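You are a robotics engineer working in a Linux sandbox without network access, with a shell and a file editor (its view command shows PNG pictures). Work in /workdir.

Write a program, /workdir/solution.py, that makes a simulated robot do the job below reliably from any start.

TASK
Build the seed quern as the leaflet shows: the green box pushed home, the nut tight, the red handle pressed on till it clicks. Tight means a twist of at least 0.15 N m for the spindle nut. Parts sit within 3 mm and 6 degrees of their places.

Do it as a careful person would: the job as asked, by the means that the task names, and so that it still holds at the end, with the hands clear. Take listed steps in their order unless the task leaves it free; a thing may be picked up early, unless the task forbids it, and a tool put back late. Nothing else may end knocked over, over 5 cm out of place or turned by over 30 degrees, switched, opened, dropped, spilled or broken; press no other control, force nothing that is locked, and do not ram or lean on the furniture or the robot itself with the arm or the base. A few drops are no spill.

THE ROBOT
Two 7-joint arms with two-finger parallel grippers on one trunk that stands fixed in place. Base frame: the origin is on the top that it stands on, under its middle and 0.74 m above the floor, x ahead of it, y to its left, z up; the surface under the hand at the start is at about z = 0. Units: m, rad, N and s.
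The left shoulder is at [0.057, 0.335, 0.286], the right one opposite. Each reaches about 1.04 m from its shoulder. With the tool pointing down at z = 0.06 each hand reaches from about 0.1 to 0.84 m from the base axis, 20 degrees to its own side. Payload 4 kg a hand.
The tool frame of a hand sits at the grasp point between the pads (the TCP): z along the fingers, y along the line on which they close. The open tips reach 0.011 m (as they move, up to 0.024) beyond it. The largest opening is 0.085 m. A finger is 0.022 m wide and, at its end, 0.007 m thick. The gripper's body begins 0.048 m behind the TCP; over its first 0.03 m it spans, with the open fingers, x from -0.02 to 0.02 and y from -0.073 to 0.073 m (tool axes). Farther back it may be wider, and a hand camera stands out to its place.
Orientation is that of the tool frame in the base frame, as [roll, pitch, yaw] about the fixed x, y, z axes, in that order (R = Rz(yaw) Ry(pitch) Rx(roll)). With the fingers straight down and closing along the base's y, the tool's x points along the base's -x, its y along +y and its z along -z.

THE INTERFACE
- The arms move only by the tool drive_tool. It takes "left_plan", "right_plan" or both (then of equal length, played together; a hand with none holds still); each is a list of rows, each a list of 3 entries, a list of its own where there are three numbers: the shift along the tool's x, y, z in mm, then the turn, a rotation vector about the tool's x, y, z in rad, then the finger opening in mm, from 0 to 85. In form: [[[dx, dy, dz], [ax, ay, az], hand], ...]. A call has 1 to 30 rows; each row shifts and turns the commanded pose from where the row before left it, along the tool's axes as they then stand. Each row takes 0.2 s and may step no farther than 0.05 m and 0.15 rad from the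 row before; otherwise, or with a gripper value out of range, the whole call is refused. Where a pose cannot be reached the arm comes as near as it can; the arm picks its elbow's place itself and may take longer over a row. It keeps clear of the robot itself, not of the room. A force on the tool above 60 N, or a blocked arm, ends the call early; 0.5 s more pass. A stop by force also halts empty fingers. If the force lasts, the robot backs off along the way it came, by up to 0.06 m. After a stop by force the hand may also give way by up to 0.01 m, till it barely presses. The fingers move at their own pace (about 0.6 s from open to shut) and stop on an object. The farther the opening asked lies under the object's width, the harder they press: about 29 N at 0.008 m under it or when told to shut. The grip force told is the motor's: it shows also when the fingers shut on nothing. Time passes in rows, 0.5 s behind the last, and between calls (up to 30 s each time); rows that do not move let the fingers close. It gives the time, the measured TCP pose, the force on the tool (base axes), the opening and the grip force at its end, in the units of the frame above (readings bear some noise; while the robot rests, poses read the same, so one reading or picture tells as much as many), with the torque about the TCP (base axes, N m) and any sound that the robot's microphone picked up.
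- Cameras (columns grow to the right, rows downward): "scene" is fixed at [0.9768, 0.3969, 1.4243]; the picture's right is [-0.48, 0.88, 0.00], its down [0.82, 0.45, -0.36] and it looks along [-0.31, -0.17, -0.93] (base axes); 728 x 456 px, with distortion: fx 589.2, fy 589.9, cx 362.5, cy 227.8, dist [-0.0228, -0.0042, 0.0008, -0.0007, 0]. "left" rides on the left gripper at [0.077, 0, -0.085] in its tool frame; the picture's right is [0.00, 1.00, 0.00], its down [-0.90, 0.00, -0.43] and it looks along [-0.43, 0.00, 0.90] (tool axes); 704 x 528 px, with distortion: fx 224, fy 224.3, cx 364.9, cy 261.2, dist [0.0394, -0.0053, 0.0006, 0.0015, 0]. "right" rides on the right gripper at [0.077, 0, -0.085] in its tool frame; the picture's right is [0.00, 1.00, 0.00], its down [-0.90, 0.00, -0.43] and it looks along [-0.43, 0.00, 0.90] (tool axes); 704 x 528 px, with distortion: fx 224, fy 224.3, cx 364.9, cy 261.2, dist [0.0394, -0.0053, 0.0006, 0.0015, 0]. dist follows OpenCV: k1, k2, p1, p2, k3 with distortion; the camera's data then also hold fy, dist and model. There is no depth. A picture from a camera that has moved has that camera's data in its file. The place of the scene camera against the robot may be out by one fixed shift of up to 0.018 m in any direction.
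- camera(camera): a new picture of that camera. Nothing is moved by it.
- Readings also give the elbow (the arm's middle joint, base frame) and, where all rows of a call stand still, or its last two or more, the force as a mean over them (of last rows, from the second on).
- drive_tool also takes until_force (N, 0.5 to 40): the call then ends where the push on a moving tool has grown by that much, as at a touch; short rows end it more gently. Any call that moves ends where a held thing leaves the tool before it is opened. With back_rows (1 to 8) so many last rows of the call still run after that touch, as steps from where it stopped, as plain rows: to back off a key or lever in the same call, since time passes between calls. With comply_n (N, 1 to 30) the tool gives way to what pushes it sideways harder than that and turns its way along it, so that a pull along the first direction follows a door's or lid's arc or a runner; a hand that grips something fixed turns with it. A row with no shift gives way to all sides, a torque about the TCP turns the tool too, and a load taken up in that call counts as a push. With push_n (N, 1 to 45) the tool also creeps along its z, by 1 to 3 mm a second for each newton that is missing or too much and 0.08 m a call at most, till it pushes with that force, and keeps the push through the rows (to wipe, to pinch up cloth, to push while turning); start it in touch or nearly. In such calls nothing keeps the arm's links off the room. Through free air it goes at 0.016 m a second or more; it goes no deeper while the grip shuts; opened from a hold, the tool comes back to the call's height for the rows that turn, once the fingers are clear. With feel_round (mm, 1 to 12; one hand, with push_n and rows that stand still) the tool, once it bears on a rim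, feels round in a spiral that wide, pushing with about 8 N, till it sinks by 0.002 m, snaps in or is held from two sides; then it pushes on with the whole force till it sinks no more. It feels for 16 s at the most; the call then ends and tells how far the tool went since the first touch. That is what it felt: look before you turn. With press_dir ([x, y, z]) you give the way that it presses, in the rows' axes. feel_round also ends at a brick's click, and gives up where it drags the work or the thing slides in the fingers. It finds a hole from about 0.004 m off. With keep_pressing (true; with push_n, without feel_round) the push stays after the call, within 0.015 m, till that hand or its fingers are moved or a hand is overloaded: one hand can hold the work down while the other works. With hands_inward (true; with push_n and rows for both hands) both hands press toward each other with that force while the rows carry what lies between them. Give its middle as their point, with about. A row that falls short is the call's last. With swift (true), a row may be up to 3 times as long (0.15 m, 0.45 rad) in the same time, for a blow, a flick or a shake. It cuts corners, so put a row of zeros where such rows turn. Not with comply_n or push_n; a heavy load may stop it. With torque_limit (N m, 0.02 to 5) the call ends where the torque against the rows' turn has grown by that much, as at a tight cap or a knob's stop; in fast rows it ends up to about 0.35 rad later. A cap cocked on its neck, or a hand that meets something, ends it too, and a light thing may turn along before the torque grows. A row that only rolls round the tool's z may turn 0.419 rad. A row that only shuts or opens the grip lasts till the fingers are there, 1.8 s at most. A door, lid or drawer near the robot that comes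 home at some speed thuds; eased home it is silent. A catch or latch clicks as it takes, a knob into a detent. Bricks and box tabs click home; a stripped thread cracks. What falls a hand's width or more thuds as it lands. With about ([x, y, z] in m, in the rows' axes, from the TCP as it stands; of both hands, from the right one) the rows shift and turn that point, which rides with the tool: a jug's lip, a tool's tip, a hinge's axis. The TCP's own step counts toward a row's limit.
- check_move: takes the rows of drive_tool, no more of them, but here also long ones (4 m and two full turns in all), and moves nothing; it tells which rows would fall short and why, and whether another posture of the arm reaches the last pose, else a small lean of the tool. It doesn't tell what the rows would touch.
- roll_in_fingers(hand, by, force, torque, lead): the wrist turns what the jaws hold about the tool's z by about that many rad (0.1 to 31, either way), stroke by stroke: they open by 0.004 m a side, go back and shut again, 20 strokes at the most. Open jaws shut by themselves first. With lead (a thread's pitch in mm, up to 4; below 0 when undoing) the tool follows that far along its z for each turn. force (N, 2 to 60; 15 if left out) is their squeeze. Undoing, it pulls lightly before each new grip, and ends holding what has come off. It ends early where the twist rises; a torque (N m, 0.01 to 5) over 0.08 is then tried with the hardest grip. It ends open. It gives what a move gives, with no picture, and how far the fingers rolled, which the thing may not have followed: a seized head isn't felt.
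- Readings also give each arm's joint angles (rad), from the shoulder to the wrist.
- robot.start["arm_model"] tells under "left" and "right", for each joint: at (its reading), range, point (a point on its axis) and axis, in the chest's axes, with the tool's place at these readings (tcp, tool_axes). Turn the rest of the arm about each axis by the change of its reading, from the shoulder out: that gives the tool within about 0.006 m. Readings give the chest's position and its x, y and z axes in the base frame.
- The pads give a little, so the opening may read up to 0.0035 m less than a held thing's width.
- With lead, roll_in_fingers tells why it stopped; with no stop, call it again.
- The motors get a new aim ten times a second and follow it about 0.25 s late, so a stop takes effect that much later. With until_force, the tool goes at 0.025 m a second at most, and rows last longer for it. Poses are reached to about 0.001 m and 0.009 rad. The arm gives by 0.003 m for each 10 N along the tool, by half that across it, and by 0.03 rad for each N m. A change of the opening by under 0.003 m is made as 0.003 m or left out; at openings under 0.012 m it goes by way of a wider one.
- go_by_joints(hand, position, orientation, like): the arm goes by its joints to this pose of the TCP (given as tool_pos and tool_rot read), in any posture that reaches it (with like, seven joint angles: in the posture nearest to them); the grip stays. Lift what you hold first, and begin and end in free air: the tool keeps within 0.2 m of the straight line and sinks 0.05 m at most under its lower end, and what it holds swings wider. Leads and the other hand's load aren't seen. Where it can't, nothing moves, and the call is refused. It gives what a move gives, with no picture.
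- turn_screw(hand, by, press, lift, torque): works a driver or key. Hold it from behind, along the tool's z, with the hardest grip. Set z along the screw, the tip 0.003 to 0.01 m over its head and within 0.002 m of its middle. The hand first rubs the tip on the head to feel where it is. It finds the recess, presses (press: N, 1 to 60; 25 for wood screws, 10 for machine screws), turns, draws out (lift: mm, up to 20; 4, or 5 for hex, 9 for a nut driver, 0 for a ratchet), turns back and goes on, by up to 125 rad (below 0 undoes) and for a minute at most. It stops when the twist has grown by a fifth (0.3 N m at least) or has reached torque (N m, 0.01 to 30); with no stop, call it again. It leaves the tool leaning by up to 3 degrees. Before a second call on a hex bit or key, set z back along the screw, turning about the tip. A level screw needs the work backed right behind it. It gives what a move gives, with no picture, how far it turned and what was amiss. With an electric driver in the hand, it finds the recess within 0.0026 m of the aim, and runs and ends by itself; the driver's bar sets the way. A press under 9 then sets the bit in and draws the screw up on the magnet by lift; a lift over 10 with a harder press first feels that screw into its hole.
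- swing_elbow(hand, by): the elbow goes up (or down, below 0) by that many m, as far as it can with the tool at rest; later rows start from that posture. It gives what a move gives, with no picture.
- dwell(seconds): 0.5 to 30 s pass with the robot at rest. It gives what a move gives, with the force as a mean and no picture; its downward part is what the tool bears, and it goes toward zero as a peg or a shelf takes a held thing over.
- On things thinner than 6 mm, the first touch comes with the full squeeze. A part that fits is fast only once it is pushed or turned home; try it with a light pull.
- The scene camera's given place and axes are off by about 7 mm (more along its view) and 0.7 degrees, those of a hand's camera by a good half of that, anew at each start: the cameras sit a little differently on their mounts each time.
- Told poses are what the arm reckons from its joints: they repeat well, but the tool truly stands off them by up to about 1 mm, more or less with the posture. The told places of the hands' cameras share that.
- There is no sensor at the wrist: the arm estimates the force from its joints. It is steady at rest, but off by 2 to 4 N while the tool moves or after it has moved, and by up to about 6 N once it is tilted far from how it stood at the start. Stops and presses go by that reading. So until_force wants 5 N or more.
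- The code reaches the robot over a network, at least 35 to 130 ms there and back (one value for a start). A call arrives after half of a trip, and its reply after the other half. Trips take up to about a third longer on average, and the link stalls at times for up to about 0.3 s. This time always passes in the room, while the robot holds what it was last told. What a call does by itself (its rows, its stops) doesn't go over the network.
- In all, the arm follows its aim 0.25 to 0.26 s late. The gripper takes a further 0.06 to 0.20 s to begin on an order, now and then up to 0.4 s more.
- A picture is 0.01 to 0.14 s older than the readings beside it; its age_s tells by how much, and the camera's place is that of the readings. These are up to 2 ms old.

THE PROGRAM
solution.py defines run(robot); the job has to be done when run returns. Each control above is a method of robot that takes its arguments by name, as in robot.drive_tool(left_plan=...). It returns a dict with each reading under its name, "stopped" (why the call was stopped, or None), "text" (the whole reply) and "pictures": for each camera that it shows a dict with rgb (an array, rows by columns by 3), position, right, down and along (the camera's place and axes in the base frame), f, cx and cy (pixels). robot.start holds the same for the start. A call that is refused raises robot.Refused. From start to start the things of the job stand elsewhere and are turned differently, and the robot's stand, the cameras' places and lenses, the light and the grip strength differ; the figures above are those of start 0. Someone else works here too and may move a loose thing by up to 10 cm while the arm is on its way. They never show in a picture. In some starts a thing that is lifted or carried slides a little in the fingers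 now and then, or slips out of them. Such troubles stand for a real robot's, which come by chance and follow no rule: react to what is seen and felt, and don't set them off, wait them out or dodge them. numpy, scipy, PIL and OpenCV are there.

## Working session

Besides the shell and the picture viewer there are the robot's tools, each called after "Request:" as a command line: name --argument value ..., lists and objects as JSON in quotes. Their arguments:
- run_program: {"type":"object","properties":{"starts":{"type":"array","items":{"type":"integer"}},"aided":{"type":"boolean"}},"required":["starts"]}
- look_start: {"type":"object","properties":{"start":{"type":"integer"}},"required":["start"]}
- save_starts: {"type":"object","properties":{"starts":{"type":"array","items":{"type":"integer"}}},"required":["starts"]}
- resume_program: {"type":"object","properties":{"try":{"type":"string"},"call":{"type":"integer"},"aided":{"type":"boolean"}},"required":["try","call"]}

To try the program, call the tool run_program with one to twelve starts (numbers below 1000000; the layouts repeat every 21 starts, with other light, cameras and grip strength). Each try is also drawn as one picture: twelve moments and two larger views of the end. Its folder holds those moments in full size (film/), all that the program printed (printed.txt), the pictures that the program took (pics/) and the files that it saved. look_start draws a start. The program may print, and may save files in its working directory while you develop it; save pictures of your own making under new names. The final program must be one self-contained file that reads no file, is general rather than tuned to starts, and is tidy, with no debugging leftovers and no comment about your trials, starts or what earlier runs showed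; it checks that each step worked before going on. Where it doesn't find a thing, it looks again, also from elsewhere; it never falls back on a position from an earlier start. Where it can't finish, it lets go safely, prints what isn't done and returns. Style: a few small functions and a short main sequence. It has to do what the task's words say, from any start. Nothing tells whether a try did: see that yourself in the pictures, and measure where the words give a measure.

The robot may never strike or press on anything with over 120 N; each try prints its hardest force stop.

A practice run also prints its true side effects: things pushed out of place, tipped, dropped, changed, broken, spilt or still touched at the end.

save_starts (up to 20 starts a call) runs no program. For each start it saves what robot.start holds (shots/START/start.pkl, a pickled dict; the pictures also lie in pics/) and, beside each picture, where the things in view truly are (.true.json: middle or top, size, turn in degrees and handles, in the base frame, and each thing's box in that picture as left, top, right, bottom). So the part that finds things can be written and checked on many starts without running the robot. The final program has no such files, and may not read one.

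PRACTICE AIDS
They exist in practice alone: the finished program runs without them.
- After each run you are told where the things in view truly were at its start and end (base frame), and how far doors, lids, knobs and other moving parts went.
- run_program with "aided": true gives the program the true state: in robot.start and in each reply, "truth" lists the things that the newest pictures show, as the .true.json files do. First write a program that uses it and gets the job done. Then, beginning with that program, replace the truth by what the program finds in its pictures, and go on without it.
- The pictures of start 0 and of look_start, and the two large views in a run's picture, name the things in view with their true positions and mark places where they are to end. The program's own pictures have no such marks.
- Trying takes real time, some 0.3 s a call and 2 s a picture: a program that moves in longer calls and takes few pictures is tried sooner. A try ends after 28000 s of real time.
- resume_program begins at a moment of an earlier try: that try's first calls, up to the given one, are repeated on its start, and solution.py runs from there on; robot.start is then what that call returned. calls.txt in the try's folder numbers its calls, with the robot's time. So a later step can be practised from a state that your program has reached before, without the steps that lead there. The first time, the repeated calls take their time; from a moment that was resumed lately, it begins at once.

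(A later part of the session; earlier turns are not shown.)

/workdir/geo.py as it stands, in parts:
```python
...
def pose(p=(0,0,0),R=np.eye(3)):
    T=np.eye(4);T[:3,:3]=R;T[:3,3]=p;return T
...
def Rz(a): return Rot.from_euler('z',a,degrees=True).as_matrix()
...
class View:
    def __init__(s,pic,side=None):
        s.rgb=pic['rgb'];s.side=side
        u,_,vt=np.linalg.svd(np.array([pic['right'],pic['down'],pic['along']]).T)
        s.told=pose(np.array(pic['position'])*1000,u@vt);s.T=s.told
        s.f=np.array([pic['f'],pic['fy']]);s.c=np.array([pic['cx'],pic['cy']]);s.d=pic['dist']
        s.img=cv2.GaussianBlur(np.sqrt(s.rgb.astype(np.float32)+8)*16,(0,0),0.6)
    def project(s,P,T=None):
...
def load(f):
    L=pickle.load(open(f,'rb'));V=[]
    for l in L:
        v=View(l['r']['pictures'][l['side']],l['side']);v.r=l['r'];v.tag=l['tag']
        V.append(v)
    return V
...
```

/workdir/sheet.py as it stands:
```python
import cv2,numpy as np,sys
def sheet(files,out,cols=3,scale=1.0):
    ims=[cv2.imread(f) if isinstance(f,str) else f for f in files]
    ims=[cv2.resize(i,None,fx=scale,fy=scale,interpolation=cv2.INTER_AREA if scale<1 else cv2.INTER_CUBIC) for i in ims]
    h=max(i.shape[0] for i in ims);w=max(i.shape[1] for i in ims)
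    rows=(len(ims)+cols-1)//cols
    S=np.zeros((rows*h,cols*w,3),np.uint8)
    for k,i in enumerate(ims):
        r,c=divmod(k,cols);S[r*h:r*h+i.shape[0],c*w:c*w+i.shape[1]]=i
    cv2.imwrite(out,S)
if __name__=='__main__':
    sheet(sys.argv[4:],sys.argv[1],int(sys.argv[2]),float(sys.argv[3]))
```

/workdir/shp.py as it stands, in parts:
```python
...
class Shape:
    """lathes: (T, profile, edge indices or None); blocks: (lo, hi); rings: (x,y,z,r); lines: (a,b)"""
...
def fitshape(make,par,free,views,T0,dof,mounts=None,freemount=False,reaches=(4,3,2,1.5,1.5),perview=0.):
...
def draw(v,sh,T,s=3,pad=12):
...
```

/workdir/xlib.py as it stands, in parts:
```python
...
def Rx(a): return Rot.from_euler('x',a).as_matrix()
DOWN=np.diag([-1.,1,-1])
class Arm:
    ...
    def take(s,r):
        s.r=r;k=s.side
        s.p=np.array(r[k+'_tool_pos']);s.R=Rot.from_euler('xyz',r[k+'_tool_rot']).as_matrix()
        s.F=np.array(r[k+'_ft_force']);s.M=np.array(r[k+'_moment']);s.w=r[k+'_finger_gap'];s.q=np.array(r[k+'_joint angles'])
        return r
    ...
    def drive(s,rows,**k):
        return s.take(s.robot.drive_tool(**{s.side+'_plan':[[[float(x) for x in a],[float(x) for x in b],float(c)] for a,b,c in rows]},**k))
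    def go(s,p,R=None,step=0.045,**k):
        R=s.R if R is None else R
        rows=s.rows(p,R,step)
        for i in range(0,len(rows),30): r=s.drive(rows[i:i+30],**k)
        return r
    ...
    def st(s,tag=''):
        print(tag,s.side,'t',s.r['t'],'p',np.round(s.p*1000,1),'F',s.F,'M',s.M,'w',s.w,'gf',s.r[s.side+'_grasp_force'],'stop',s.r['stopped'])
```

View /workdir/v/a.png

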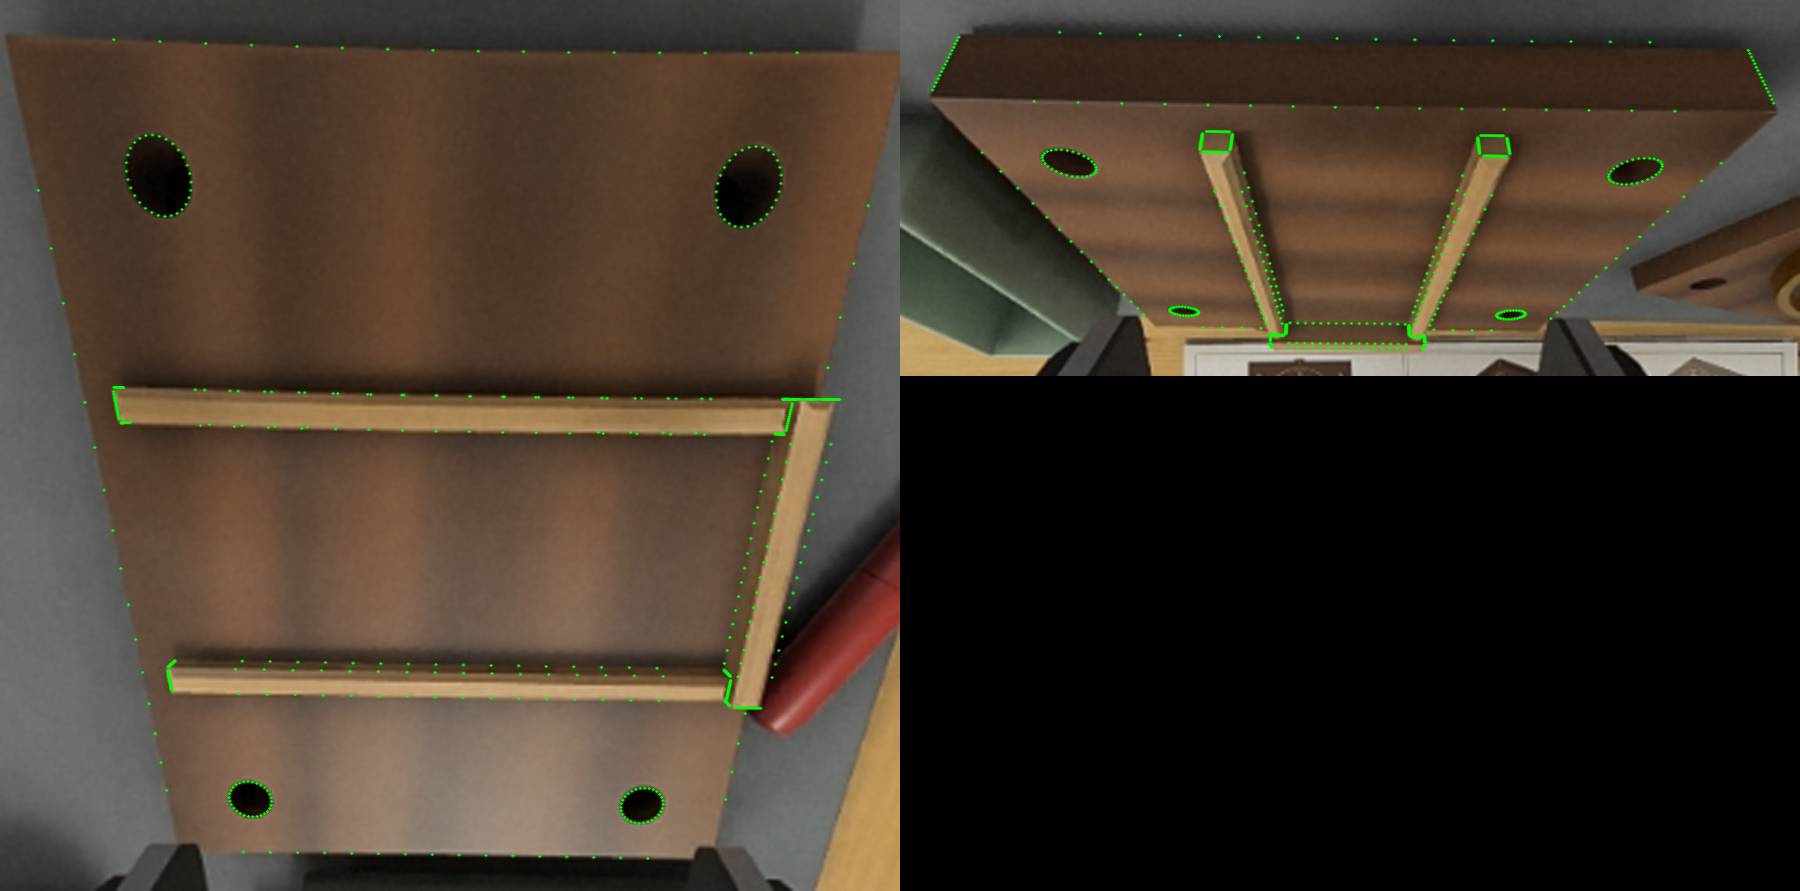

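```bash
cd /workdir; sed -i 's/np.sqrt(s.rgb.astype(np.float32)+8)\*16/s.rgb.astype(np.float32)/' geo.py; cat > t3.py <<'E'
from shp import *
from sheet import sheet
V=load('runs/005_start0/scan.pkl');mounts=pickle.load(open('he1.pkl','rb'))
I4=np.eye(4);ims=[]
def base(W,L,H,hx,hy,hr,ri,ro,rh,rf,sy,sw,sh,sb):
    return Shape(blocks=[((-W,-L,0),(W,L,H)),((ri,rf,H),(ro,sy,rh)),((-ro,rf,H),(-ri,sy,rh)),((-sw,sy,H),(sw,sb,sh))],rings=[(a*hx,b*hy,H,hr) for a in(-1,1) for b in(-1,1)])
par=dict(W=95,L=85,H=22,hx=75,hy=60,hr=6.5,ri=30,ro=37,rh=28,rf=-75,sy=76,sw=37,sh=34,sb=82)
for idx in ((0,1,2,3,4,5,6,7),(43,44,45,46,47,48)):
  p,T,mounts=fitshape(base,par,[k for k in par if k not in('hx','hy')],[V[i] for i in idx],pose((483,116.5,9),Rz(89)),[0,1,2,5],mounts,True,(3,2,1.5,1.5),perview=20)
pickle.dump(mounts,open('he2.pkl','wb'))
def run(name,make,par,fix,idx,T,dof,show):
    print(name);vs=[V[i] for i in idx]
    p,T,_=fitshape(make,par,[],vs,T,dof,mounts,False,(6,4))
    p,T,_=fitshape(make,par,[k for k in par if k not in fix],vs,T,dof,mounts,False,(4,3,2,2,1.5,1.5),perview=30)
    ims.extend(draw(V[i],make(**p),T,480) for i in show)
def bed(R,H,r,h,c,b): return Shape([(I4,[(b,0),(R,0),(R,H),(r,H),(r,h-c),(r-c,h),(b,h)],([1,2,3,4,5,6],[1,3]))])
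run('bed',bed,dict(R=55,H=18,r=13,h=53,c=2,b=7.5),['h'],(13,14,15,16),pose((375,471,9)),[0,1,2],(14,16))
def runner(R,H,e,r,h,c,b,px,pr,ph): return Shape([(I4,[(b,0),(R,0),(R,H-e),(R-e,H),(r,H),(r,h-c),(r-c,h),(b,h)],([1,2,3,4,5,6,7],[1,4])),(pose((px,0,0)),[(0,H),(pr,H),(pr,ph),(0,ph)],([1,2],[1]))])
run('runner',runner,dict(R=55,H=20,e=1.5,r=24,h=33,c=1.5,b=13.5,px=46,pr=2.5,ph=36),[],(17,18,19,20,21),pose((561,446,9),Rz(105)),[0,1,5],(18,21))
def hopper(r0,r1,ri0,ri1,h,zk): return Shape([(I4,[(ri0,0),(r0,0),(r0,zk),(r1,h),(ri1,h),(ri0,zk)],([0,1,2,3,4,5],[1,2]))])
run('hopper',hopper,dict(r0=29,r1=34,ri0=25,ri1=31,h=44,zk=22),[],(22,23,24,25),pose((633,274,9)),[0,1],(22,25))
def deck(W,L,H,hx,hy,hr,ri,ro,rh,sr,sh,tr,th,qy,qr): return Shape([(I4,[(ri,H),(ro,H),(ro,rh),(ri,rh)],([0,1,2,3],[])),(I4,[(0,H),(sr,H),(sr,sh),(tr,sh+1),(tr,th),(0,th)],([1,2,4],[1,3]))],[((-W,-L,0),(W,L,H))],[(a*hx,b*hy,H,hr) for a in(-1,1) for b in(-1,1)]+[(0,qy,H,qr),(0,-qy,H,qr)])
run('deck',deck,dict(W=95,L=80,H=12,hx=75,hy=60,hr=6.7,ri=69,ro=73,rh=20,sr=7,sh=60,tr=4,th=76,qy=62,qr=4.5),[],(26,27,28,29,30,31),pose((482.5,-124.5,9),Rz(156)),[0,1,5],(28,30))
def nut(R,h,b,c): return Shape([(I4,[(b,0),(R,0),(R,h-c),(R-c,h),(b,h)],([1,2,3,4],[1]))])
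run('nut',nut,dict(R=15,h=13,b=4,c=1),[],(32,33,34),pose((649.5,16.5,9)),[0,1],(32,33))
def box(W,L,H,t,f,kz,kr,k0,k1): return Shape([(pose((0,-L,kz),Rot.from_euler('x',90,degrees=True).as_matrix()),[(0,0),(3,0),(3,k0),(kr,k0),(kr,k1),(0,k1)],([3,4],[3]))],
   [((-W,-L,0),(W,L,f)),((-W,-L,0),(-W+t,L,H)),((W-t,-L,0),(W,L,H)),((-W,-L,0),(W,-L+t,H)),((-W,L-t,0),(W,L,H))])
run('box',box,dict(W=29,L=75,H=34,t=3,f=3,kz=18,kr=8,k0=10,k1=16),[],(8,9,10,11,12),pose((462,265,9),Rz(89)),[0,1,5],(9,11))
sheet(ims,'v/a.png',4)
E
time python3 t3.py | grep -v '^ *\['
```

```text
med 0.155 n 4309 pos [482.28 115.42   8.97] [ 0.    0.   89.06] {'W': 94.83, 'L': 84.78, 'H': 21.84, 'hx': 75.0, 'hy': 60.0, 'hr': 6.46, 'ri': 29.77, 'ro': 36.9, 'rh': 27.87, 'rf': -75.02, 'sy': 76.03, 'sw': 36.88, 'sh': 31.86, 'sb': 83.16}
med 0.163 n 3309 pos [483.66 117.55   8.81] [ 0.    0.   89.12] {'W': 94.83, 'L': 84.8, 'H': 22.71, 'hx': 75.0, 'hy': 60.0, 'hr': 6.43, 'ri': 29.77, 'ro': 36.95, 'rh': 28.51, 'rf': -75.1, 'sy': 76.02, 'sw': 36.98, 'sh': 32.59, 'sb': 83.17}
bed
med 0.263 n 1253 pos [375.64 471.6    8.72] [0. 0. 0.] {'R': 55.0, 'H': 18.0, 'r': 13.0, 'h': 53.0, 'c': 2.0, 'b': 7.5}
med 0.135 n 1228 pos [375.58 471.59   8.7 ] [0. 0. 0.] {'R': 55.05, 'H': 18.02, 'r': 13.08, 'h': 53.0, 'c': 1.61, 'b': 7.36}
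runner
med 0.407 n 2351 pos [562.15 446.34   9.  ] [  0.     0.   105.42] {'R': 55.0, 'H': 20.0, 'e': 1.5, 'r': 24.0, 'h': 33.0, 'c': 1.5, 'b': 13.5, 'px': 46.0, 'pr': 2.5, 'ph': 36.0}
med 0.143 n 2295 pos [562.06 446.41   9.  ] [  0.     0.   105.47] {'R': 55.07, 'H': 19.87, 'e': 1.97, 'r': 24.02, 'h': 32.76, 'c': 1.48, 'b': 13.57, 'px': 45.14, 'pr': 3.01, 'ph': 34.73}
hopper
med 0.395 n 1022 pos [634.16 274.12   9.  ] [0. 0. 0.] {'r0': 29.0, 'r1': 34.0, 'ri0': 25.0, 'ri1': 31.0, 'h': 44.0, 'zk': 22.0}
med 0.143 n 933 pos [634.09 274.24   9.  ] [0. 0. 0.] {'r0': 28.74, 'r1': 34.16, 'ri0': 24.95, 'ri1': 31.03, 'h': 43.49, 'zk': 25.26}
deck
med 0.358 n 3475 pos [ 482.71 -124.74    9.  ] [  0.     0.   156.16] {'W': 95.0, 'L': 80.0, 'H': 12.0, 'hx': 75.0, 'hy': 60.0, 'hr': 6.7, 'ri': 69.0, 'ro': 73.0, 'rh': 20.0, 'sr': 7.0, 'sh': 60.0, 'tr': 4.0, 'th': 76.0, 'qy': 62.0, 'qr': 4.5}
med 0.186 n 3453 pos [ 482.71 -124.75    9.  ] [  0.     0.   156.18] {'W': 94.89, 'L': 79.92, 'H': 12.03, 'hx': 75.11, 'hy': 60.1, 'hr': 6.7, 'ri': 69.39, 'ro': 73.72, 'rh': 20.96, 'sr': 6.96, 'sh': 60.47, 'tr': 3.46, 'th': 76.32, 'qy': 62.51, 'qr': 4.8}
nut
med 0.429 n 688 pos [649.91  16.39   9.  ] [0. 0. 0.] {'R': 15.0, 'h': 13.0, 'b': 4.0, 'c': 1.0}
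med 0.166 n 678 pos [650.19  16.78   9.  ] [0. 0. 0.] {'R': 13.96, 'h': 14.24, 'b': 4.17, 'c': 0.02}
box
med 0.8 n 2469 pos [461.86 264.89   9.  ] [ 0.   0.  88.8] {'W': 29.0, 'L': 75.0, 'H': 34.0, 't': 3.0, 'f': 3.0, 'kz': 18.0, 'kr': 8.0, 'k0': 10.0, 'k1': 16.0}
med 0.284 n 2447 pos [462.08 264.98   9.  ] [ 0.    0.   88.74] {'W': 28.69, 'L': 74.56, 'H': 33.33, 't': 3.18, 'f': 2.69, 'kz': 19.03, 'kr': 7.79, 'k0': 11.37, 'k1': 15.46}
real	0m9.938s
user	0m12.485s
sys	0m0.298s
```

View /workdir/v/a.png

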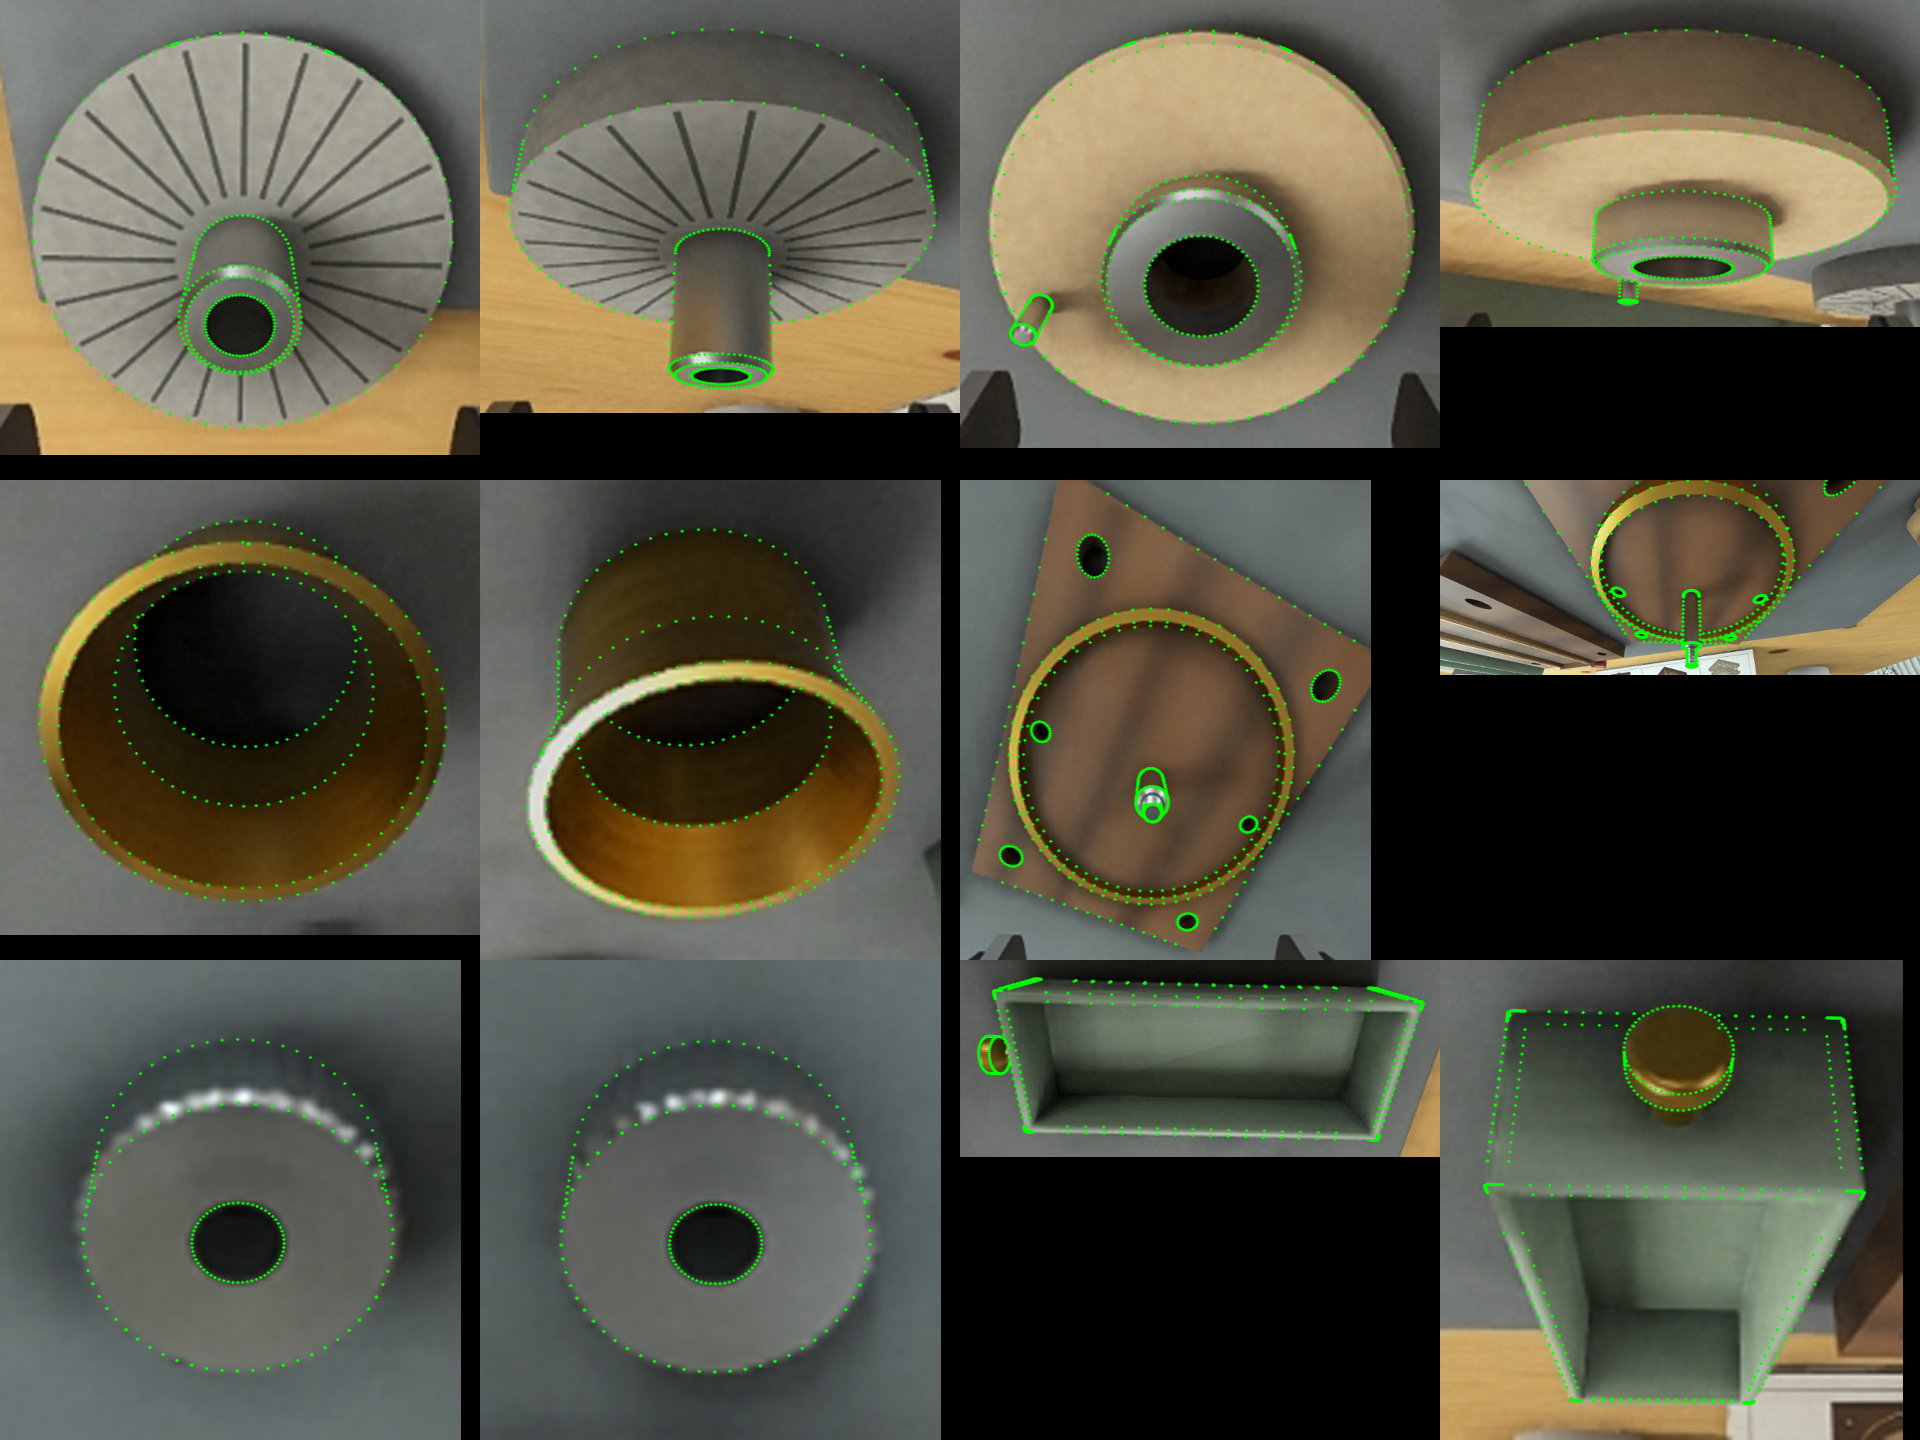

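```bash
cd /workdir; cat > main.py <<'E'
def run(robot):
    L=Arm(robot,'left');R=Arm(robot,'right')
    def rel():
        A=L;p=robot.camera(camera='left')['pictures']['left']
        print('  cam in tool',(A.R.T@(np.array(p['position'])-A.p)*1000).round(2),(A.R.T@np.array(p['along'])).round(4),p['age_s'])
    r=L.go([0.5,0.15,0.15],Rz(1.5)@DOWN);print(r['text']);print({k:v for k,v in r.items() if k not in('text','truth','pictures')})
    rel()
    def show(t): print(t,(L.p*1000).round(1),(Rot.from_matrix(L.R@(Rz(1.5)@DOWN).T).as_rotvec()*1000).round(1),L.F,L.r['t'])
    show('go')
    for i in range(2): L.drive([[[0,0,0],[0,0,0],85]]);show('zero')
    for d in (.3,.3,.3,.3,-.3,-.3,-.3,1,-1,2,-2):
        L.drive([[list(L.R.T@[d,0,0]),[0,0,0],85]]);show(f'x{d}')
    for d in (.003,.003,.003,-.003,-.003,-.003):
        L.drive([[[0,0,0],list(L.R.T@[d,0,0]),85]]);show(f'rx{d}')
    for d in (20,-20,20,-20):
        L.drive([[list(L.R.T@[0,0,d]),[0,0,0],85]]);show(f'z{d}')
        L.take(robot.dwell(seconds=0.5));show('dw')
    rel()
    L.go([0.6,0.3,0.15],Rz(3)@DOWN);rel()
    print(robot.check_move(left_plan=[[[0,0,0],[0,0,1.],85],[[300,0,0],[0,0,0],85],[[0,0,0],[0,0,-6],85]]))
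    print(robot.check_move(left_plan=[[[0,0,0],[0,0,1.],85]]))
    # handover geometry: left gives, right takes
    C=np.array([0.48,0.0,0.22])
    Rg=Rx(-np.pi/4)@Rz(np.pi/2)@DOWN   # camera toward -y side (up)
    Rt=Rx(np.pi/4)@Rz(-np.pi/2)@DOWN
    for name,Rg,Rt in (('cams up',Rg,Rt),):
        print(name,Rg.round(2),Rt.round(2))
    Rg=Rx(-np.pi/4)@Rz(np.pi)@DOWN; 
    Rg=Rx(-np.pi/4)@Rz(1.5*np.pi)@DOWN; Rt=Rx(np.pi/4)@Rz(-1.5*np.pi)@DOWN
    L.gap=0;L.go([0.5,0.2,0.25],Rz(1.5*np.pi)@DOWN);L.go(C-Rg[:,2]*0.015,Rg);L.st('giver');print(L.q)
    R.gap=40
    R.go([0.5,-0.25,0.3],Rz(-.75*np.pi)@DOWN);R.go([0.5,-0.25,0.3],Rz(-1.5*np.pi)@DOWN)
    for d in (0.12,0.08,0.06,0.05,0.045,0.04):
        r=R.go(C-Rt[:,2]*d,Rt);R.st(f'taker {d}');print(R.q,(R.p-(C-Rt[:,2]*d)).round(4),[k for k in r if len(k)>22])
    robot.camera(camera='right');robot.camera(camera='left');robot.camera(camera='scene')
E
cat xlib.py main.py > solution.py
```

```text
(no output)
```

Request:
run_program --starts '[1]'

```text
start 1: the program ran to its end; ended at 48 s after 47 calls; force stops 0; side effects: none; picture: runs/006_start1/film.png
truly, at the start (base frame, m): quern base middle [0.497, -0.009, 0.026], turned 91.0 degrees; pillar middle [0.624, -0.044, 0.045], turned -145.0 degrees; pillar middle [0.681, -0.383, 0.045], turned -10.0 degrees; pillar middle [0.627, -0.087, 0.045], turned 80.0 degrees; pillar middle [0.601, -0.326, 0.045], turned -142.0 degrees; meal scoop box middle [0.457, 0.15, 0.026], turned 91.0 degrees; quern deck middle [0.45, -0.295, 0.047], turned 90.0 degrees; bed stone middle [0.393, 0.299, 0.036], turned 3.0 degrees; runner stone middle [0.57, 0.369, 0.027], turned -41.0 degrees; hopper middle [0.636, 0.196, 0.031], turned -140.0 degrees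; spindle nut middle [0.678, -0.058, 0.016], turned -134.0 degrees; turning handle middle [0.623, 0.122, 0.018], turned -80.0 degrees; seed quern leaflet middle [0.203, 0.042, 0.133], turned 93.0 degrees; seed quern parts board middle [0.517, -0.008, 0.011], turned 91.0 degrees
truly, at the end (base frame, m): quern base middle [0.497, -0.009, 0.026], turned 91.0 degrees; pillar middle [0.624, -0.044, 0.045], turned -145.0 degrees; pillar middle [0.681, -0.383, 0.045], turned -10.0 degrees; pillar middle [0.627, -0.087, 0.045], turned 80.0 degrees; pillar middle [0.601, -0.326, 0.045], turned -142.0 degrees; meal scoop box middle [0.457, 0.15, 0.026], turned 91.0 degrees; quern deck middle [0.45, -0.295, 0.047], turned 90.0 degrees; bed stone middle [0.393, 0.299, 0.036], turned 3.0 degrees; runner stone middle [0.57, 0.369, 0.027], turned -41.0 degrees; hopper middle [0.636, 0.196, 0.031], turned -140.0 degrees; spindle nut middle [0.678, -0.058, 0.016], turned -134.0 degrees; turning handle middle [0.623, 0.122, 0.018], turned -80.0 degrees; seed quern parts board middle [0.517, -0.008, 0.011], turned 91.0 degrees; seed quern leaflet middle [0.203, 0.042, 0.133], turned 93.0 degrees
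[-4.312e-01 -8.000e-04  9.022e-01] 0.038
  cam in tool [ 76.55  -0.8  -84.51] [-4.299e-01 -4.000e-04  9.029e-01] 0.045
{'stopped': None, 'text': 'left hand would fall short: row 2, 3 (row 2: joint 4 at its end (1 is at the shoulder); short by 0.02 m and 0.0 rad; no clear posture reaches the last pose from here; it does with the tool turned by [0.035, -0.262, 0.0] rad about the base axes)', 'left hand would fall short': 'row 2, 3 (row 2: joint 4 at its end (1 is at the shoulder); short by 0.02 m and 0.0 rad; no clear posture reaches the last pose from here; it does with the tool turned by [0.035, -0.262, 0.0] rad about the base axes)', 'pictures': {}}
{'stopped': None, 'text': 'every row is in reach', 'every row is in reach': '', 'pictures': {}}
cams up [[-0.   -1.    0.  ]
 [-0.71  0.   -0.71]
 [ 0.71 -0.   -0.71]] [[-0.    1.    0.  ]
 [ 0.71  0.    0.71]
 [ 0.71  0.   -0.71]]
giver left t 33.0 p [479.5  10.3 230.8] F [ 0.8  0.9 -2.1] M [-0.2   0.21 -0.1 ] w 0.0 gf 34.7 stop None
[ 0.443  0.496  0.3    1.815 -1.131  1.065 -1.049]
taker 0.12 right t 42.6 p [480.2 -84.9 305.5] F [-3.4  0.4 -1. ] M [ 0.31 -0.44 -0.26] w 0.0405 gf 0.1 stop None
[-0.19   0.384 -0.344  1.723 -0.756  1.082 -1.319] [ 0.0002 -0.      0.0006] ["right joints allow a turn about the tool's z of"]
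taker 0.08 right t 44.2 p [480.  -57.5 275.4] F [-0.8  1.2 -0.9] M [ 0.23 -0.02 -0.07] w 0.0405 gf 0.1 stop None
[-0.134  0.435 -0.361  1.761 -0.782  0.97  -1.293] [ 0.     -0.0009 -0.0012] ["right joints allow a turn about the tool's z of"]
taker 0.06 right t 44.9 p [479.8 -41.3 262.9] F [-1.8  1.3 -1.8] M [ 0.25 -0.09 -0.15] w 0.0405 gf 0.2 stop None
[-0.119  0.461 -0.396  1.777 -0.787  0.904 -1.304] [-0.0002  0.0011  0.0005] ["right joints allow a turn about the tool's z of"]
taker 0.05 right t 46.5 p [480.  -35.1 255.2] F [-2.1  2.4 -2.9] M [ 0.25 -0.27 -0.09] w 0.0405 gf 0.1 stop None
[-0.105  0.475 -0.4    1.784 -0.794  0.876 -1.295] [ 0.      0.0003 -0.0002] ["right joints allow a turn about the tool's z of"]
taker 0.045 right t 47.2 p [480.3 -32.  252. ] F [-0.9  1.4 -1.1] M [ 0.24 -0.06 -0.1 ] w 0.0405 gf 0.0 stop None
[-0.098  0.482 -0.4    1.785 -0.798  0.866 -1.293] [ 0.0003 -0.0002  0.0002] ["right joints allow a turn about the tool's z of"]
taker 0.04 right t 48.0 p [479.6 -28.4 248.3] F [-2.1  0.4 -1.9] M [ 0.34 -0.21 -0.23] w 0.0405 gf 0.1 stop None
[-0.091  0.487 -0.403  1.792 -0.803  0.85  -1.288] [-0.0004 -0.0001  0.    ] ["right joints allow a turn about the tool's z of"]
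```

```bash
cd /workdir; d=$(ls -d runs/* | tail -1); cut -c1-700 $d/printed.txt | head -70; python3 sheet.py v/a.png 3 0.9 $(ls $d/pics/*.png | tail -3)
```

```text
t: 2.8
left_tool_pos: [0.4998, 0.1498, 0.1502]
left_tool_rot: [-3.141, -0.002, -1.643]
left_ft_force: [-0.8, -0.6, -0.9]
left_moment: [0.2, 0.04, -0.01]
left_finger_gap: 0.0851
left_grasp_force: 0.1
left_joint angles: [0.232, 0.569, -0.236, 1.639, 0.154, 0.951, 1.122]
left_elbow: [0.2809, 0.284, 0.6409]
right_tool_pos: [0.478, -0.2585, 0.3032]
right_tool_rot: [-3.142, 0.0, 3.141]
right_ft_force: [0.1, 0.0, 0.1]
right_moment: [0.01, 0.0, -0.01]
right_finger_gap: 0.0851
right_grasp_force: 0.1
right_joint angles: [-0.59, 0.574, -1.271, 1.504, 0.55, 1.464, 2.45]
right_elbow: [0.2399, -0.463, 0.642]
left joints allow a turn about the tool's z of: [2.793, -5.236]
chest position: [-0.0001, -0.0, 0.2857]
chest axes: [[1.0, 0.0, 0.0], [0.0, 1.0, 0.0], [0.0, 0.0, 1.0]]
{'stopped': None, 't': 2.8, 'left_tool_pos': [0.4998, 0.1498, 0.1502], 'left_tool_rot': [-3.141, -0.002, -1.643], 'left_ft_force': [-0.8, -0.6, -0.9], 'left_moment': [0.2, 0.04, -0.01], 'left_finger_gap': 0.0851, 'left_grasp_force': 0.1, 'left_joint angles': [0.232, 0.569, -0.236, 1.639, 0.154, 0.951, 1.122], 'left_elbow': [0.2809, 0.284, 0.6409], 'right_tool_pos': [0.478, -0.2585, 0.3032], 'right_tool_rot': [-3.142, 0.0, 3.141], 'right_ft_force': [0.1, 0.0, 0.1], 'right_moment': [0.01, 0.0, -0.01], 'right_finger_gap': 0.0851, 'right_grasp_force': 0.1, 'right_joint angles': [-0.59, 0.574, -1.271, 1.504, 0.55, 1.464, 2.45], 'right_elbow': [0.2399, -0.463, 0.642], "left joints allow a turn abo
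  cam in tool [ 75.86  -0.11 -84.35] [-4.313e-01 -1.000e-04  9.022e-01] 0.04
go [499.8 149.8 150.2] [-2.  -0.4 -1.4] [-0.8 -0.6 -0.9] 2.8
zero [499.8 149.9 150.1] [-2.  -0.4 -1.4] [-1.3 -1.  -0.8] 3.6
zero [499.8 149.9 150.1] [-2.  -0.4 -1.4] [-1.2 -1.  -0.7] 4.4
x0.3 [499.8 149.9 150.1] [-2.  -0.4 -1.4] [-1.2 -1.  -0.8] 5.2
x0.3 [499.8 149.9 150.1] [-2.  -0.4 -1.4] [-1.2 -1.  -0.8] 5.9
x0.3 [500.8 150.  149.9] [-2.  -0.4 -1.4] [-0.3 -0.1 -0.7] 6.7
x0.3 [500.8 149.9 149.9] [-2.  -0.4 -1.4] [-0.4 -0.1 -0.7] 7.5
x-0.3 [500.9 150.  149.9] [-2.  -0.4 -1.4] [-0.3 -0.1 -0.7] 8.2
x-0.3 [500.8 150.  149.9] [-2.  -0.4 -1.4] [-0.3 -0.1 -0.7] 9.0
x-0.3 [500.  150.  150.5] [-2.  -0.4 -1.4] [-0.4 -0.4  0.8] 9.8
x1 [501.3 150.  150.8] [-2.  -0.4 -1.4] [0.2 0.2 0.8] 10.5
x-1 [500.4 150.  150.6] [-2.  -0.4 -1.4] [-0.8 -0.6  0.8] 11.3
x2 [502.4 149.8 150.8] [-2.  -0.4 -1.4] [-1.5 -1.1  0.3] 12.1
x-2 [500.4 149.9 150.7] [-2.1 -1.4 -1.4] [-0.7  0.3  1.4] 12.8
rx0.003 [500.3 150.  150.7] [-2.  -0.4 -1.4] [-0.6  0.4  1.3] 13.6
rx0.003 [500.3 150.1 150.7] [ 8.9 -1.  -0.4] [-3.1 -0.8  0. ] 14.4
rx0.003 [500.3 149.9 150.6] [ 7.  -0.9 -0.4] [-3.  -0.8  0. ] 15.1
rx-0.003 [500.3 149.9 150.7] [ 6.9 -2.1 -0.4] [-3.1 -0.8  0. ] 15.9
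rx-0.003 [500.3 149.9 150.6] [ 7.  -0.9 -0.4] [-3.  -0.8  0. ] 16.7
rx-0.003 [500.3 150.  150.6] [-2.   0.7 -1.4] [-1.  -1.2  0.6] 17.4
z20 [500.6 150.3 170.9] [-2.1 -1.4 -1.4] [-3.  -0.4 -0.3] 18.2
dw [500.2 149.9 170.9] [-2.   0.7 -1.4] [-2.5 -0.3  0.2] 19.3
z-20 [500.  149.9 150.4] [ 0.1  1.6 -1.4] [-1.3 -1.7 -1. ] 20.0
dw [500.1 150.  150.6] [-2.   0.7 -1.4] [-2.1 -1.2 -0.5] 21.1
z20 [500.4 150.4 171. ] [-2.1 -1.4 -1.4] [-0.7 -0.3 -1.3] 21.9
dw [500.3 150.1 170.4] [-2.   0.7 -1.4] [-0.4 -0.4 -1.1] 22.9
z-20 [499.8 149.6 150.7] [ 0.   0.6 -1.4] [-1.1 -1.6  0.3] 23.7
dw [499.9 149.8 151.1] [-2.   0.7 -1.4] [-1.1 -1.6  0.2] 24.8
  cam in tool [ 75.95  -0.12 -84.25] [-4.312e-01 -8.000e-04  9.022e-01] 0.038
  cam in tool [ 76.55  -0.8  -84.51] [-4.299e-01 -4.000e-04  9.029e-01] 0.045
{'stopped': None, 'text': 'left hand would fall short: row 2, 3 (row 2: joint 4 at its end (1 is at the shoulder); short by 0.02 m and 0.0 rad; no clear posture reaches the last pose from here; it does with the tool turned by [0.035, -0.262, 0.0] rad about the base axes)', 'left hand would fall short': 'row 2, 3 (row 2: joint 4 at its end (1 is at the shoulder); short by 0.02 m and 0.0 rad; no clear posture reaches the last pose from here; it does with the tool turned by [0.035, -0.262, 0.0] rad about the base axes)', 'pictures': {}}
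{'stopped': None, 'text': 'every row is in reach', 'every row is in reach': '', 'pictures': {}}
cams up [[-0.   -1.    0.  ]
 [-0.71  0.   -0.71]
 [ 0.71 -0.   -0.71]] [[-0.    1.    0.  ]
 [ 0.71  0.    0.71]
 [ 0.71  0.   -0.71]]
giver left t 33.0 p [479.5  10.3 230.8] F [ 0.8  0.9 -2.1] M [-0.2   0.21 -0.1 ] w 0.0 gf 34.7 stop None
[ 0.443  0.496  0.3    1.815 -1.131  1.065 -1.049]
taker 0.12 right t 42.6 p [480.2 -84.9 305.5] F [-3.4  0.4 -1. ] M [ 0.31 -0.44 -0.26] w 0.0405 gf 0.1 stop None
[-0.19   0.384 -0.344  1.723 -0.756  1.082 -1.319] [ 0.0002 -0.      0.0006] ["right joints allow a turn about the tool's z of"]
taker 0.08 right t 44.2 p [480.  -57.5 275.4] F [-0.8  1.2 -0.9] M [ 0.23 -0.02 -0.07] w 0.0405 gf 0.1 stop None
[-0.134  0.435 -0.361  1.761 -0.782  0.97  -1.293] [ 0.     -0.0009 -0.0012] ["right joints allow a turn about the tool's z of"]
taker 0.06 right t 44.9 p [479.8 -41.3 262.9] F [-1.8  1.3 -1.8] M [ 0.25 -0.09 -0.15] w 0.0405 gf 0.2 stop None
[-0.119  0.461 -0.396  1.777 -0.787  0.904 -1.304] [-0.0002  0.0011  0.0005] ["right joints allow a turn about the tool's z of"]
taker 0.05 right t 46.5 p [480.  -35.1 255.2] F [-2.1  2.4 -2.9] M [ 0.25 -0.27 -0.09] w 0.0405 gf 0.1 stop None
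[-0.105  0.475 -0.4    1.784 -0.794  0.876 -1.295] [ 0.      0.0003 -0.0002] ["right joints allow a turn about the tool's z of"]
taker 0.045 right t 47.2 p [480.3 -32.  252. ] F [-0.9  1.4 -1.1] M [ 0.24 -0.06 -0.1 ] w 0.0405 gf 0.0 stop None
```

View /workdir/v/a.png

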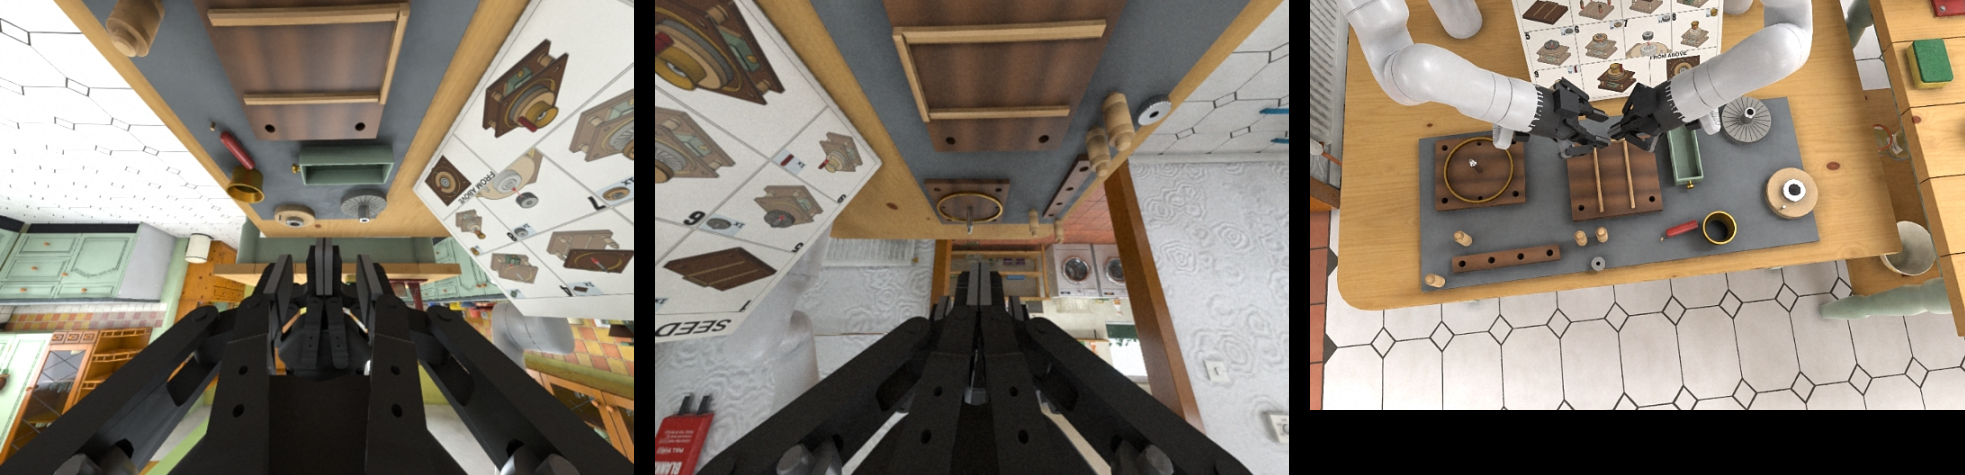

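```bash
cd /workdir; mkdir -p src; cat > src/00_head.py <<'E'
"""Builds the seed quern. Lengths are in mm, poses are 4x4 matrices, angles are in degrees."""
import itertools

import cv2
import numpy as np
from scipy.ndimage import distance_transform_edt, map_coordinates
from scipy.spatial.transform import Rotation

inv = np.linalg.inv
norm = np.linalg.norm
UP = np.array([0.0, 0.0, 1.0])


class Trouble(Exception):
    """A step did not work out."""


# ---------------------------------------------------------------- poses

def pose(p=(0, 0, 0), turn=(0, 0, 0)):
    """Pose from a place and a rotation vector."""
    T = np.eye(4)
    T[:3, :3] = Rotation.from_rotvec(np.array(turn, float), degrees=True).as_matrix()
    T[:3, 3] = p
    return T


def shift(x=0, y=0, z=0):
    return pose((x, y, z))


def spin(angle):
    return pose(turn=(0, 0, angle))


def carry(T, points):
    return np.asarray(points, float) @ T[:3, :3].T + T[:3, 3]


def turn_of(T):
    return Rotation.from_matrix(T[:3, :3]).as_rotvec(degrees=True)


def wrap(angle):
    return (angle + 180) % 360 - 180


def bearing(v):
    return np.degrees(np.arctan2(v[1], v[0]))


def angle_between(a, b):
    return np.degrees(np.arctan2(norm(np.cross(a, b)), np.dot(a, b)))


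def swing(a, b):
    """The shortest rotation vector that takes direction a to direction b."""
    axis = np.cross(a, b)
    return axis / max(norm(axis), 1e-9) * angle_between(a, b)


FINGERS_DOWN = pose(turn=(0, 180, 0))


def tool_at(p, yaw, lean=(0, 0, 0)):
    """Tool pose with the fingers down; at yaw 0 the camera looks ahead."""
    return pose(p, lean) @ spin(yaw) @ FINGERS_DOWN


def split_tool(T):
    """The place, yaw and lean that tool_at makes T from."""
    lean = swing(-UP, T[:3, 2])
    return T[:3, 3].copy(), bearing((pose(turn=-lean) @ T @ FINGERS_DOWN)[:3, 0]), lean

E
cat > src/50_arm.py <<'E'

# ---------------------------------------------------------------- arms

class Arm:
    def __init__(self, robot, side):
        self.robot, self.side = robot, side
        self.sign = 1 if side == "left" else -1
        self.shoulder = np.array([58.0, 335 * self.sign, 286])
        self.mount = CAMERA_MOUNT.copy()
        self.opening = 85.0
        self.yaw = 0.0
        self.read(robot.start)
        self.aim = self.tool.copy()

    def read(self, reply):
        self.tool = pose(np.array(reply[self.side + "_tool_pos"]) * 1000)
        self.tool[:3, :3] = Rotation.from_euler("xyz", reply[self.side + "_tool_rot"]).as_matrix()
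        self.yaw += wrap(split_tool(self.tool)[1] - self.yaw)
        self.gap = reply[self.side + "_finger_gap"] * 1000
        self.force = np.array(reply[self.side + "_ft_force"])
        self.stopped, self.text = reply["stopped"], reply["text"]

    def easy_yaw(self, p):
        """The yaw at which the wrist is in the middle of its range."""
        return 180 * self.sign + 1.1 * bearing(p - self.shoulder)

    def stretch(self, T):
        return norm(carry(T, (0, 0, -310)) - self.shoulder)

    def path(self, goal, step):
        """Evenly spaced poses from the aim to the goal, turning the way the wrist can."""
        p0, yaw0, lean0 = split_tool(self.aim)
        p1, yaw1, lean1 = split_tool(goal)
        yaw0 = self.yaw + wrap(yaw0 - self.yaw)
        easy = self.easy_yaw(p1)
        yaw1 = yaw0 + wrap(yaw1 - yaw0)
        if abs(yaw1 - easy) > 185:
            yaw1 = easy + wrap(yaw1 - easy)
        n = int(max(norm(p1 - p0) / step, (abs(yaw1 - yaw0) + norm(lean1 - lean0)) / 8)) + 1
        return [tool_at(p0 + t * (p1 - p0), yaw0 + t * (yaw1 - yaw0), lean0 + t * (lean1 - lean0))
                for t in np.arange(1, n + 1) / n]

    def follow(self, poses, **options):
        """Drives through the poses; tells whether the arm got to the last one."""
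        for first in range(0, len(poses), 20):
            rows = []
            for T in poses[first:first + 20]:
                step = inv(self.aim) @ T
                rows.append([step[:3, 3].tolist(), np.radians(turn_of(step)).tolist(), float(self.opening)])
                self.aim = T
            self.read(self.robot.drive_tool(**{self.side + "_plan": rows}, **options))
            miss = inv(self.aim) @ self.tool
            if self.stopped or norm(miss[:3, 3]) > 4 or norm(turn_of(miss)) > 2:
                self.aim = self.tool.copy()
                return False
            self.aim = self.aim @ pose(0.4 * miss[:3, 3], 0.4 * turn_of(miss))
        return True

    def move(self, goal, step=40, **options):
        return self.follow(self.path(goal, step) + [goal], **options)

    def look(self):
        return View(self.robot.camera(camera=self.side)["pictures"][self.side], self)

E
cat > collect.py <<'E'
import pickle
CAMERA_MOUNT=np.eye(4)
def run(robot):
    L,R=Arm(robot,'left'),Arm(robot,'right');LOG=[]
    def shot(A,T,tag):
        ok=A.move(T)
        r=robot.camera(camera=A.side);LOG.append(dict(side=A.side,tag=tag,pic=r['pictures'][A.side],tool=A.tool.copy(),goal=T))
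        if not ok: print(tag,A.side,'FAIL',A.text)
    b=[t for t in robot.start['truth'] if t['name']=='quern base'][0];c=np.array(b['centre'])*1000
    L.move(tool_at((450,330,290),0));R.move(tool_at((450,-330,290),0))
    for A in (L,R):
        s=A.sign
        for x,y,yaw in ((450,330,0),(520,300,90),(560,200,180),(470,100,270)):
            shot(A,tool_at((x,y*s,290),yaw*s),'survey')
        e=A.easy_yaw(c)
        for d,z in ((90,150),(0,115),(-90,115)):
            yaw=e+s*d;shot(A,tool_at(carry(pose((c[0],c[1],z),(0,0,yaw)),(35,0,0)),yaw),'calib')
        A.move(tool_at((c[0],c[1],200),A.yaw));A.move(tool_at((450,400*s,300),A.yaw))
    truth=robot.start['truth']
    pickle.dump(dict(log=LOG,truth=truth,scene=robot.camera(camera='scene')),open('survey.pkl','wb'))
E
cat src/00_head.py src/50_arm.py collect.py > solution.py
```

```text
(no output)
```

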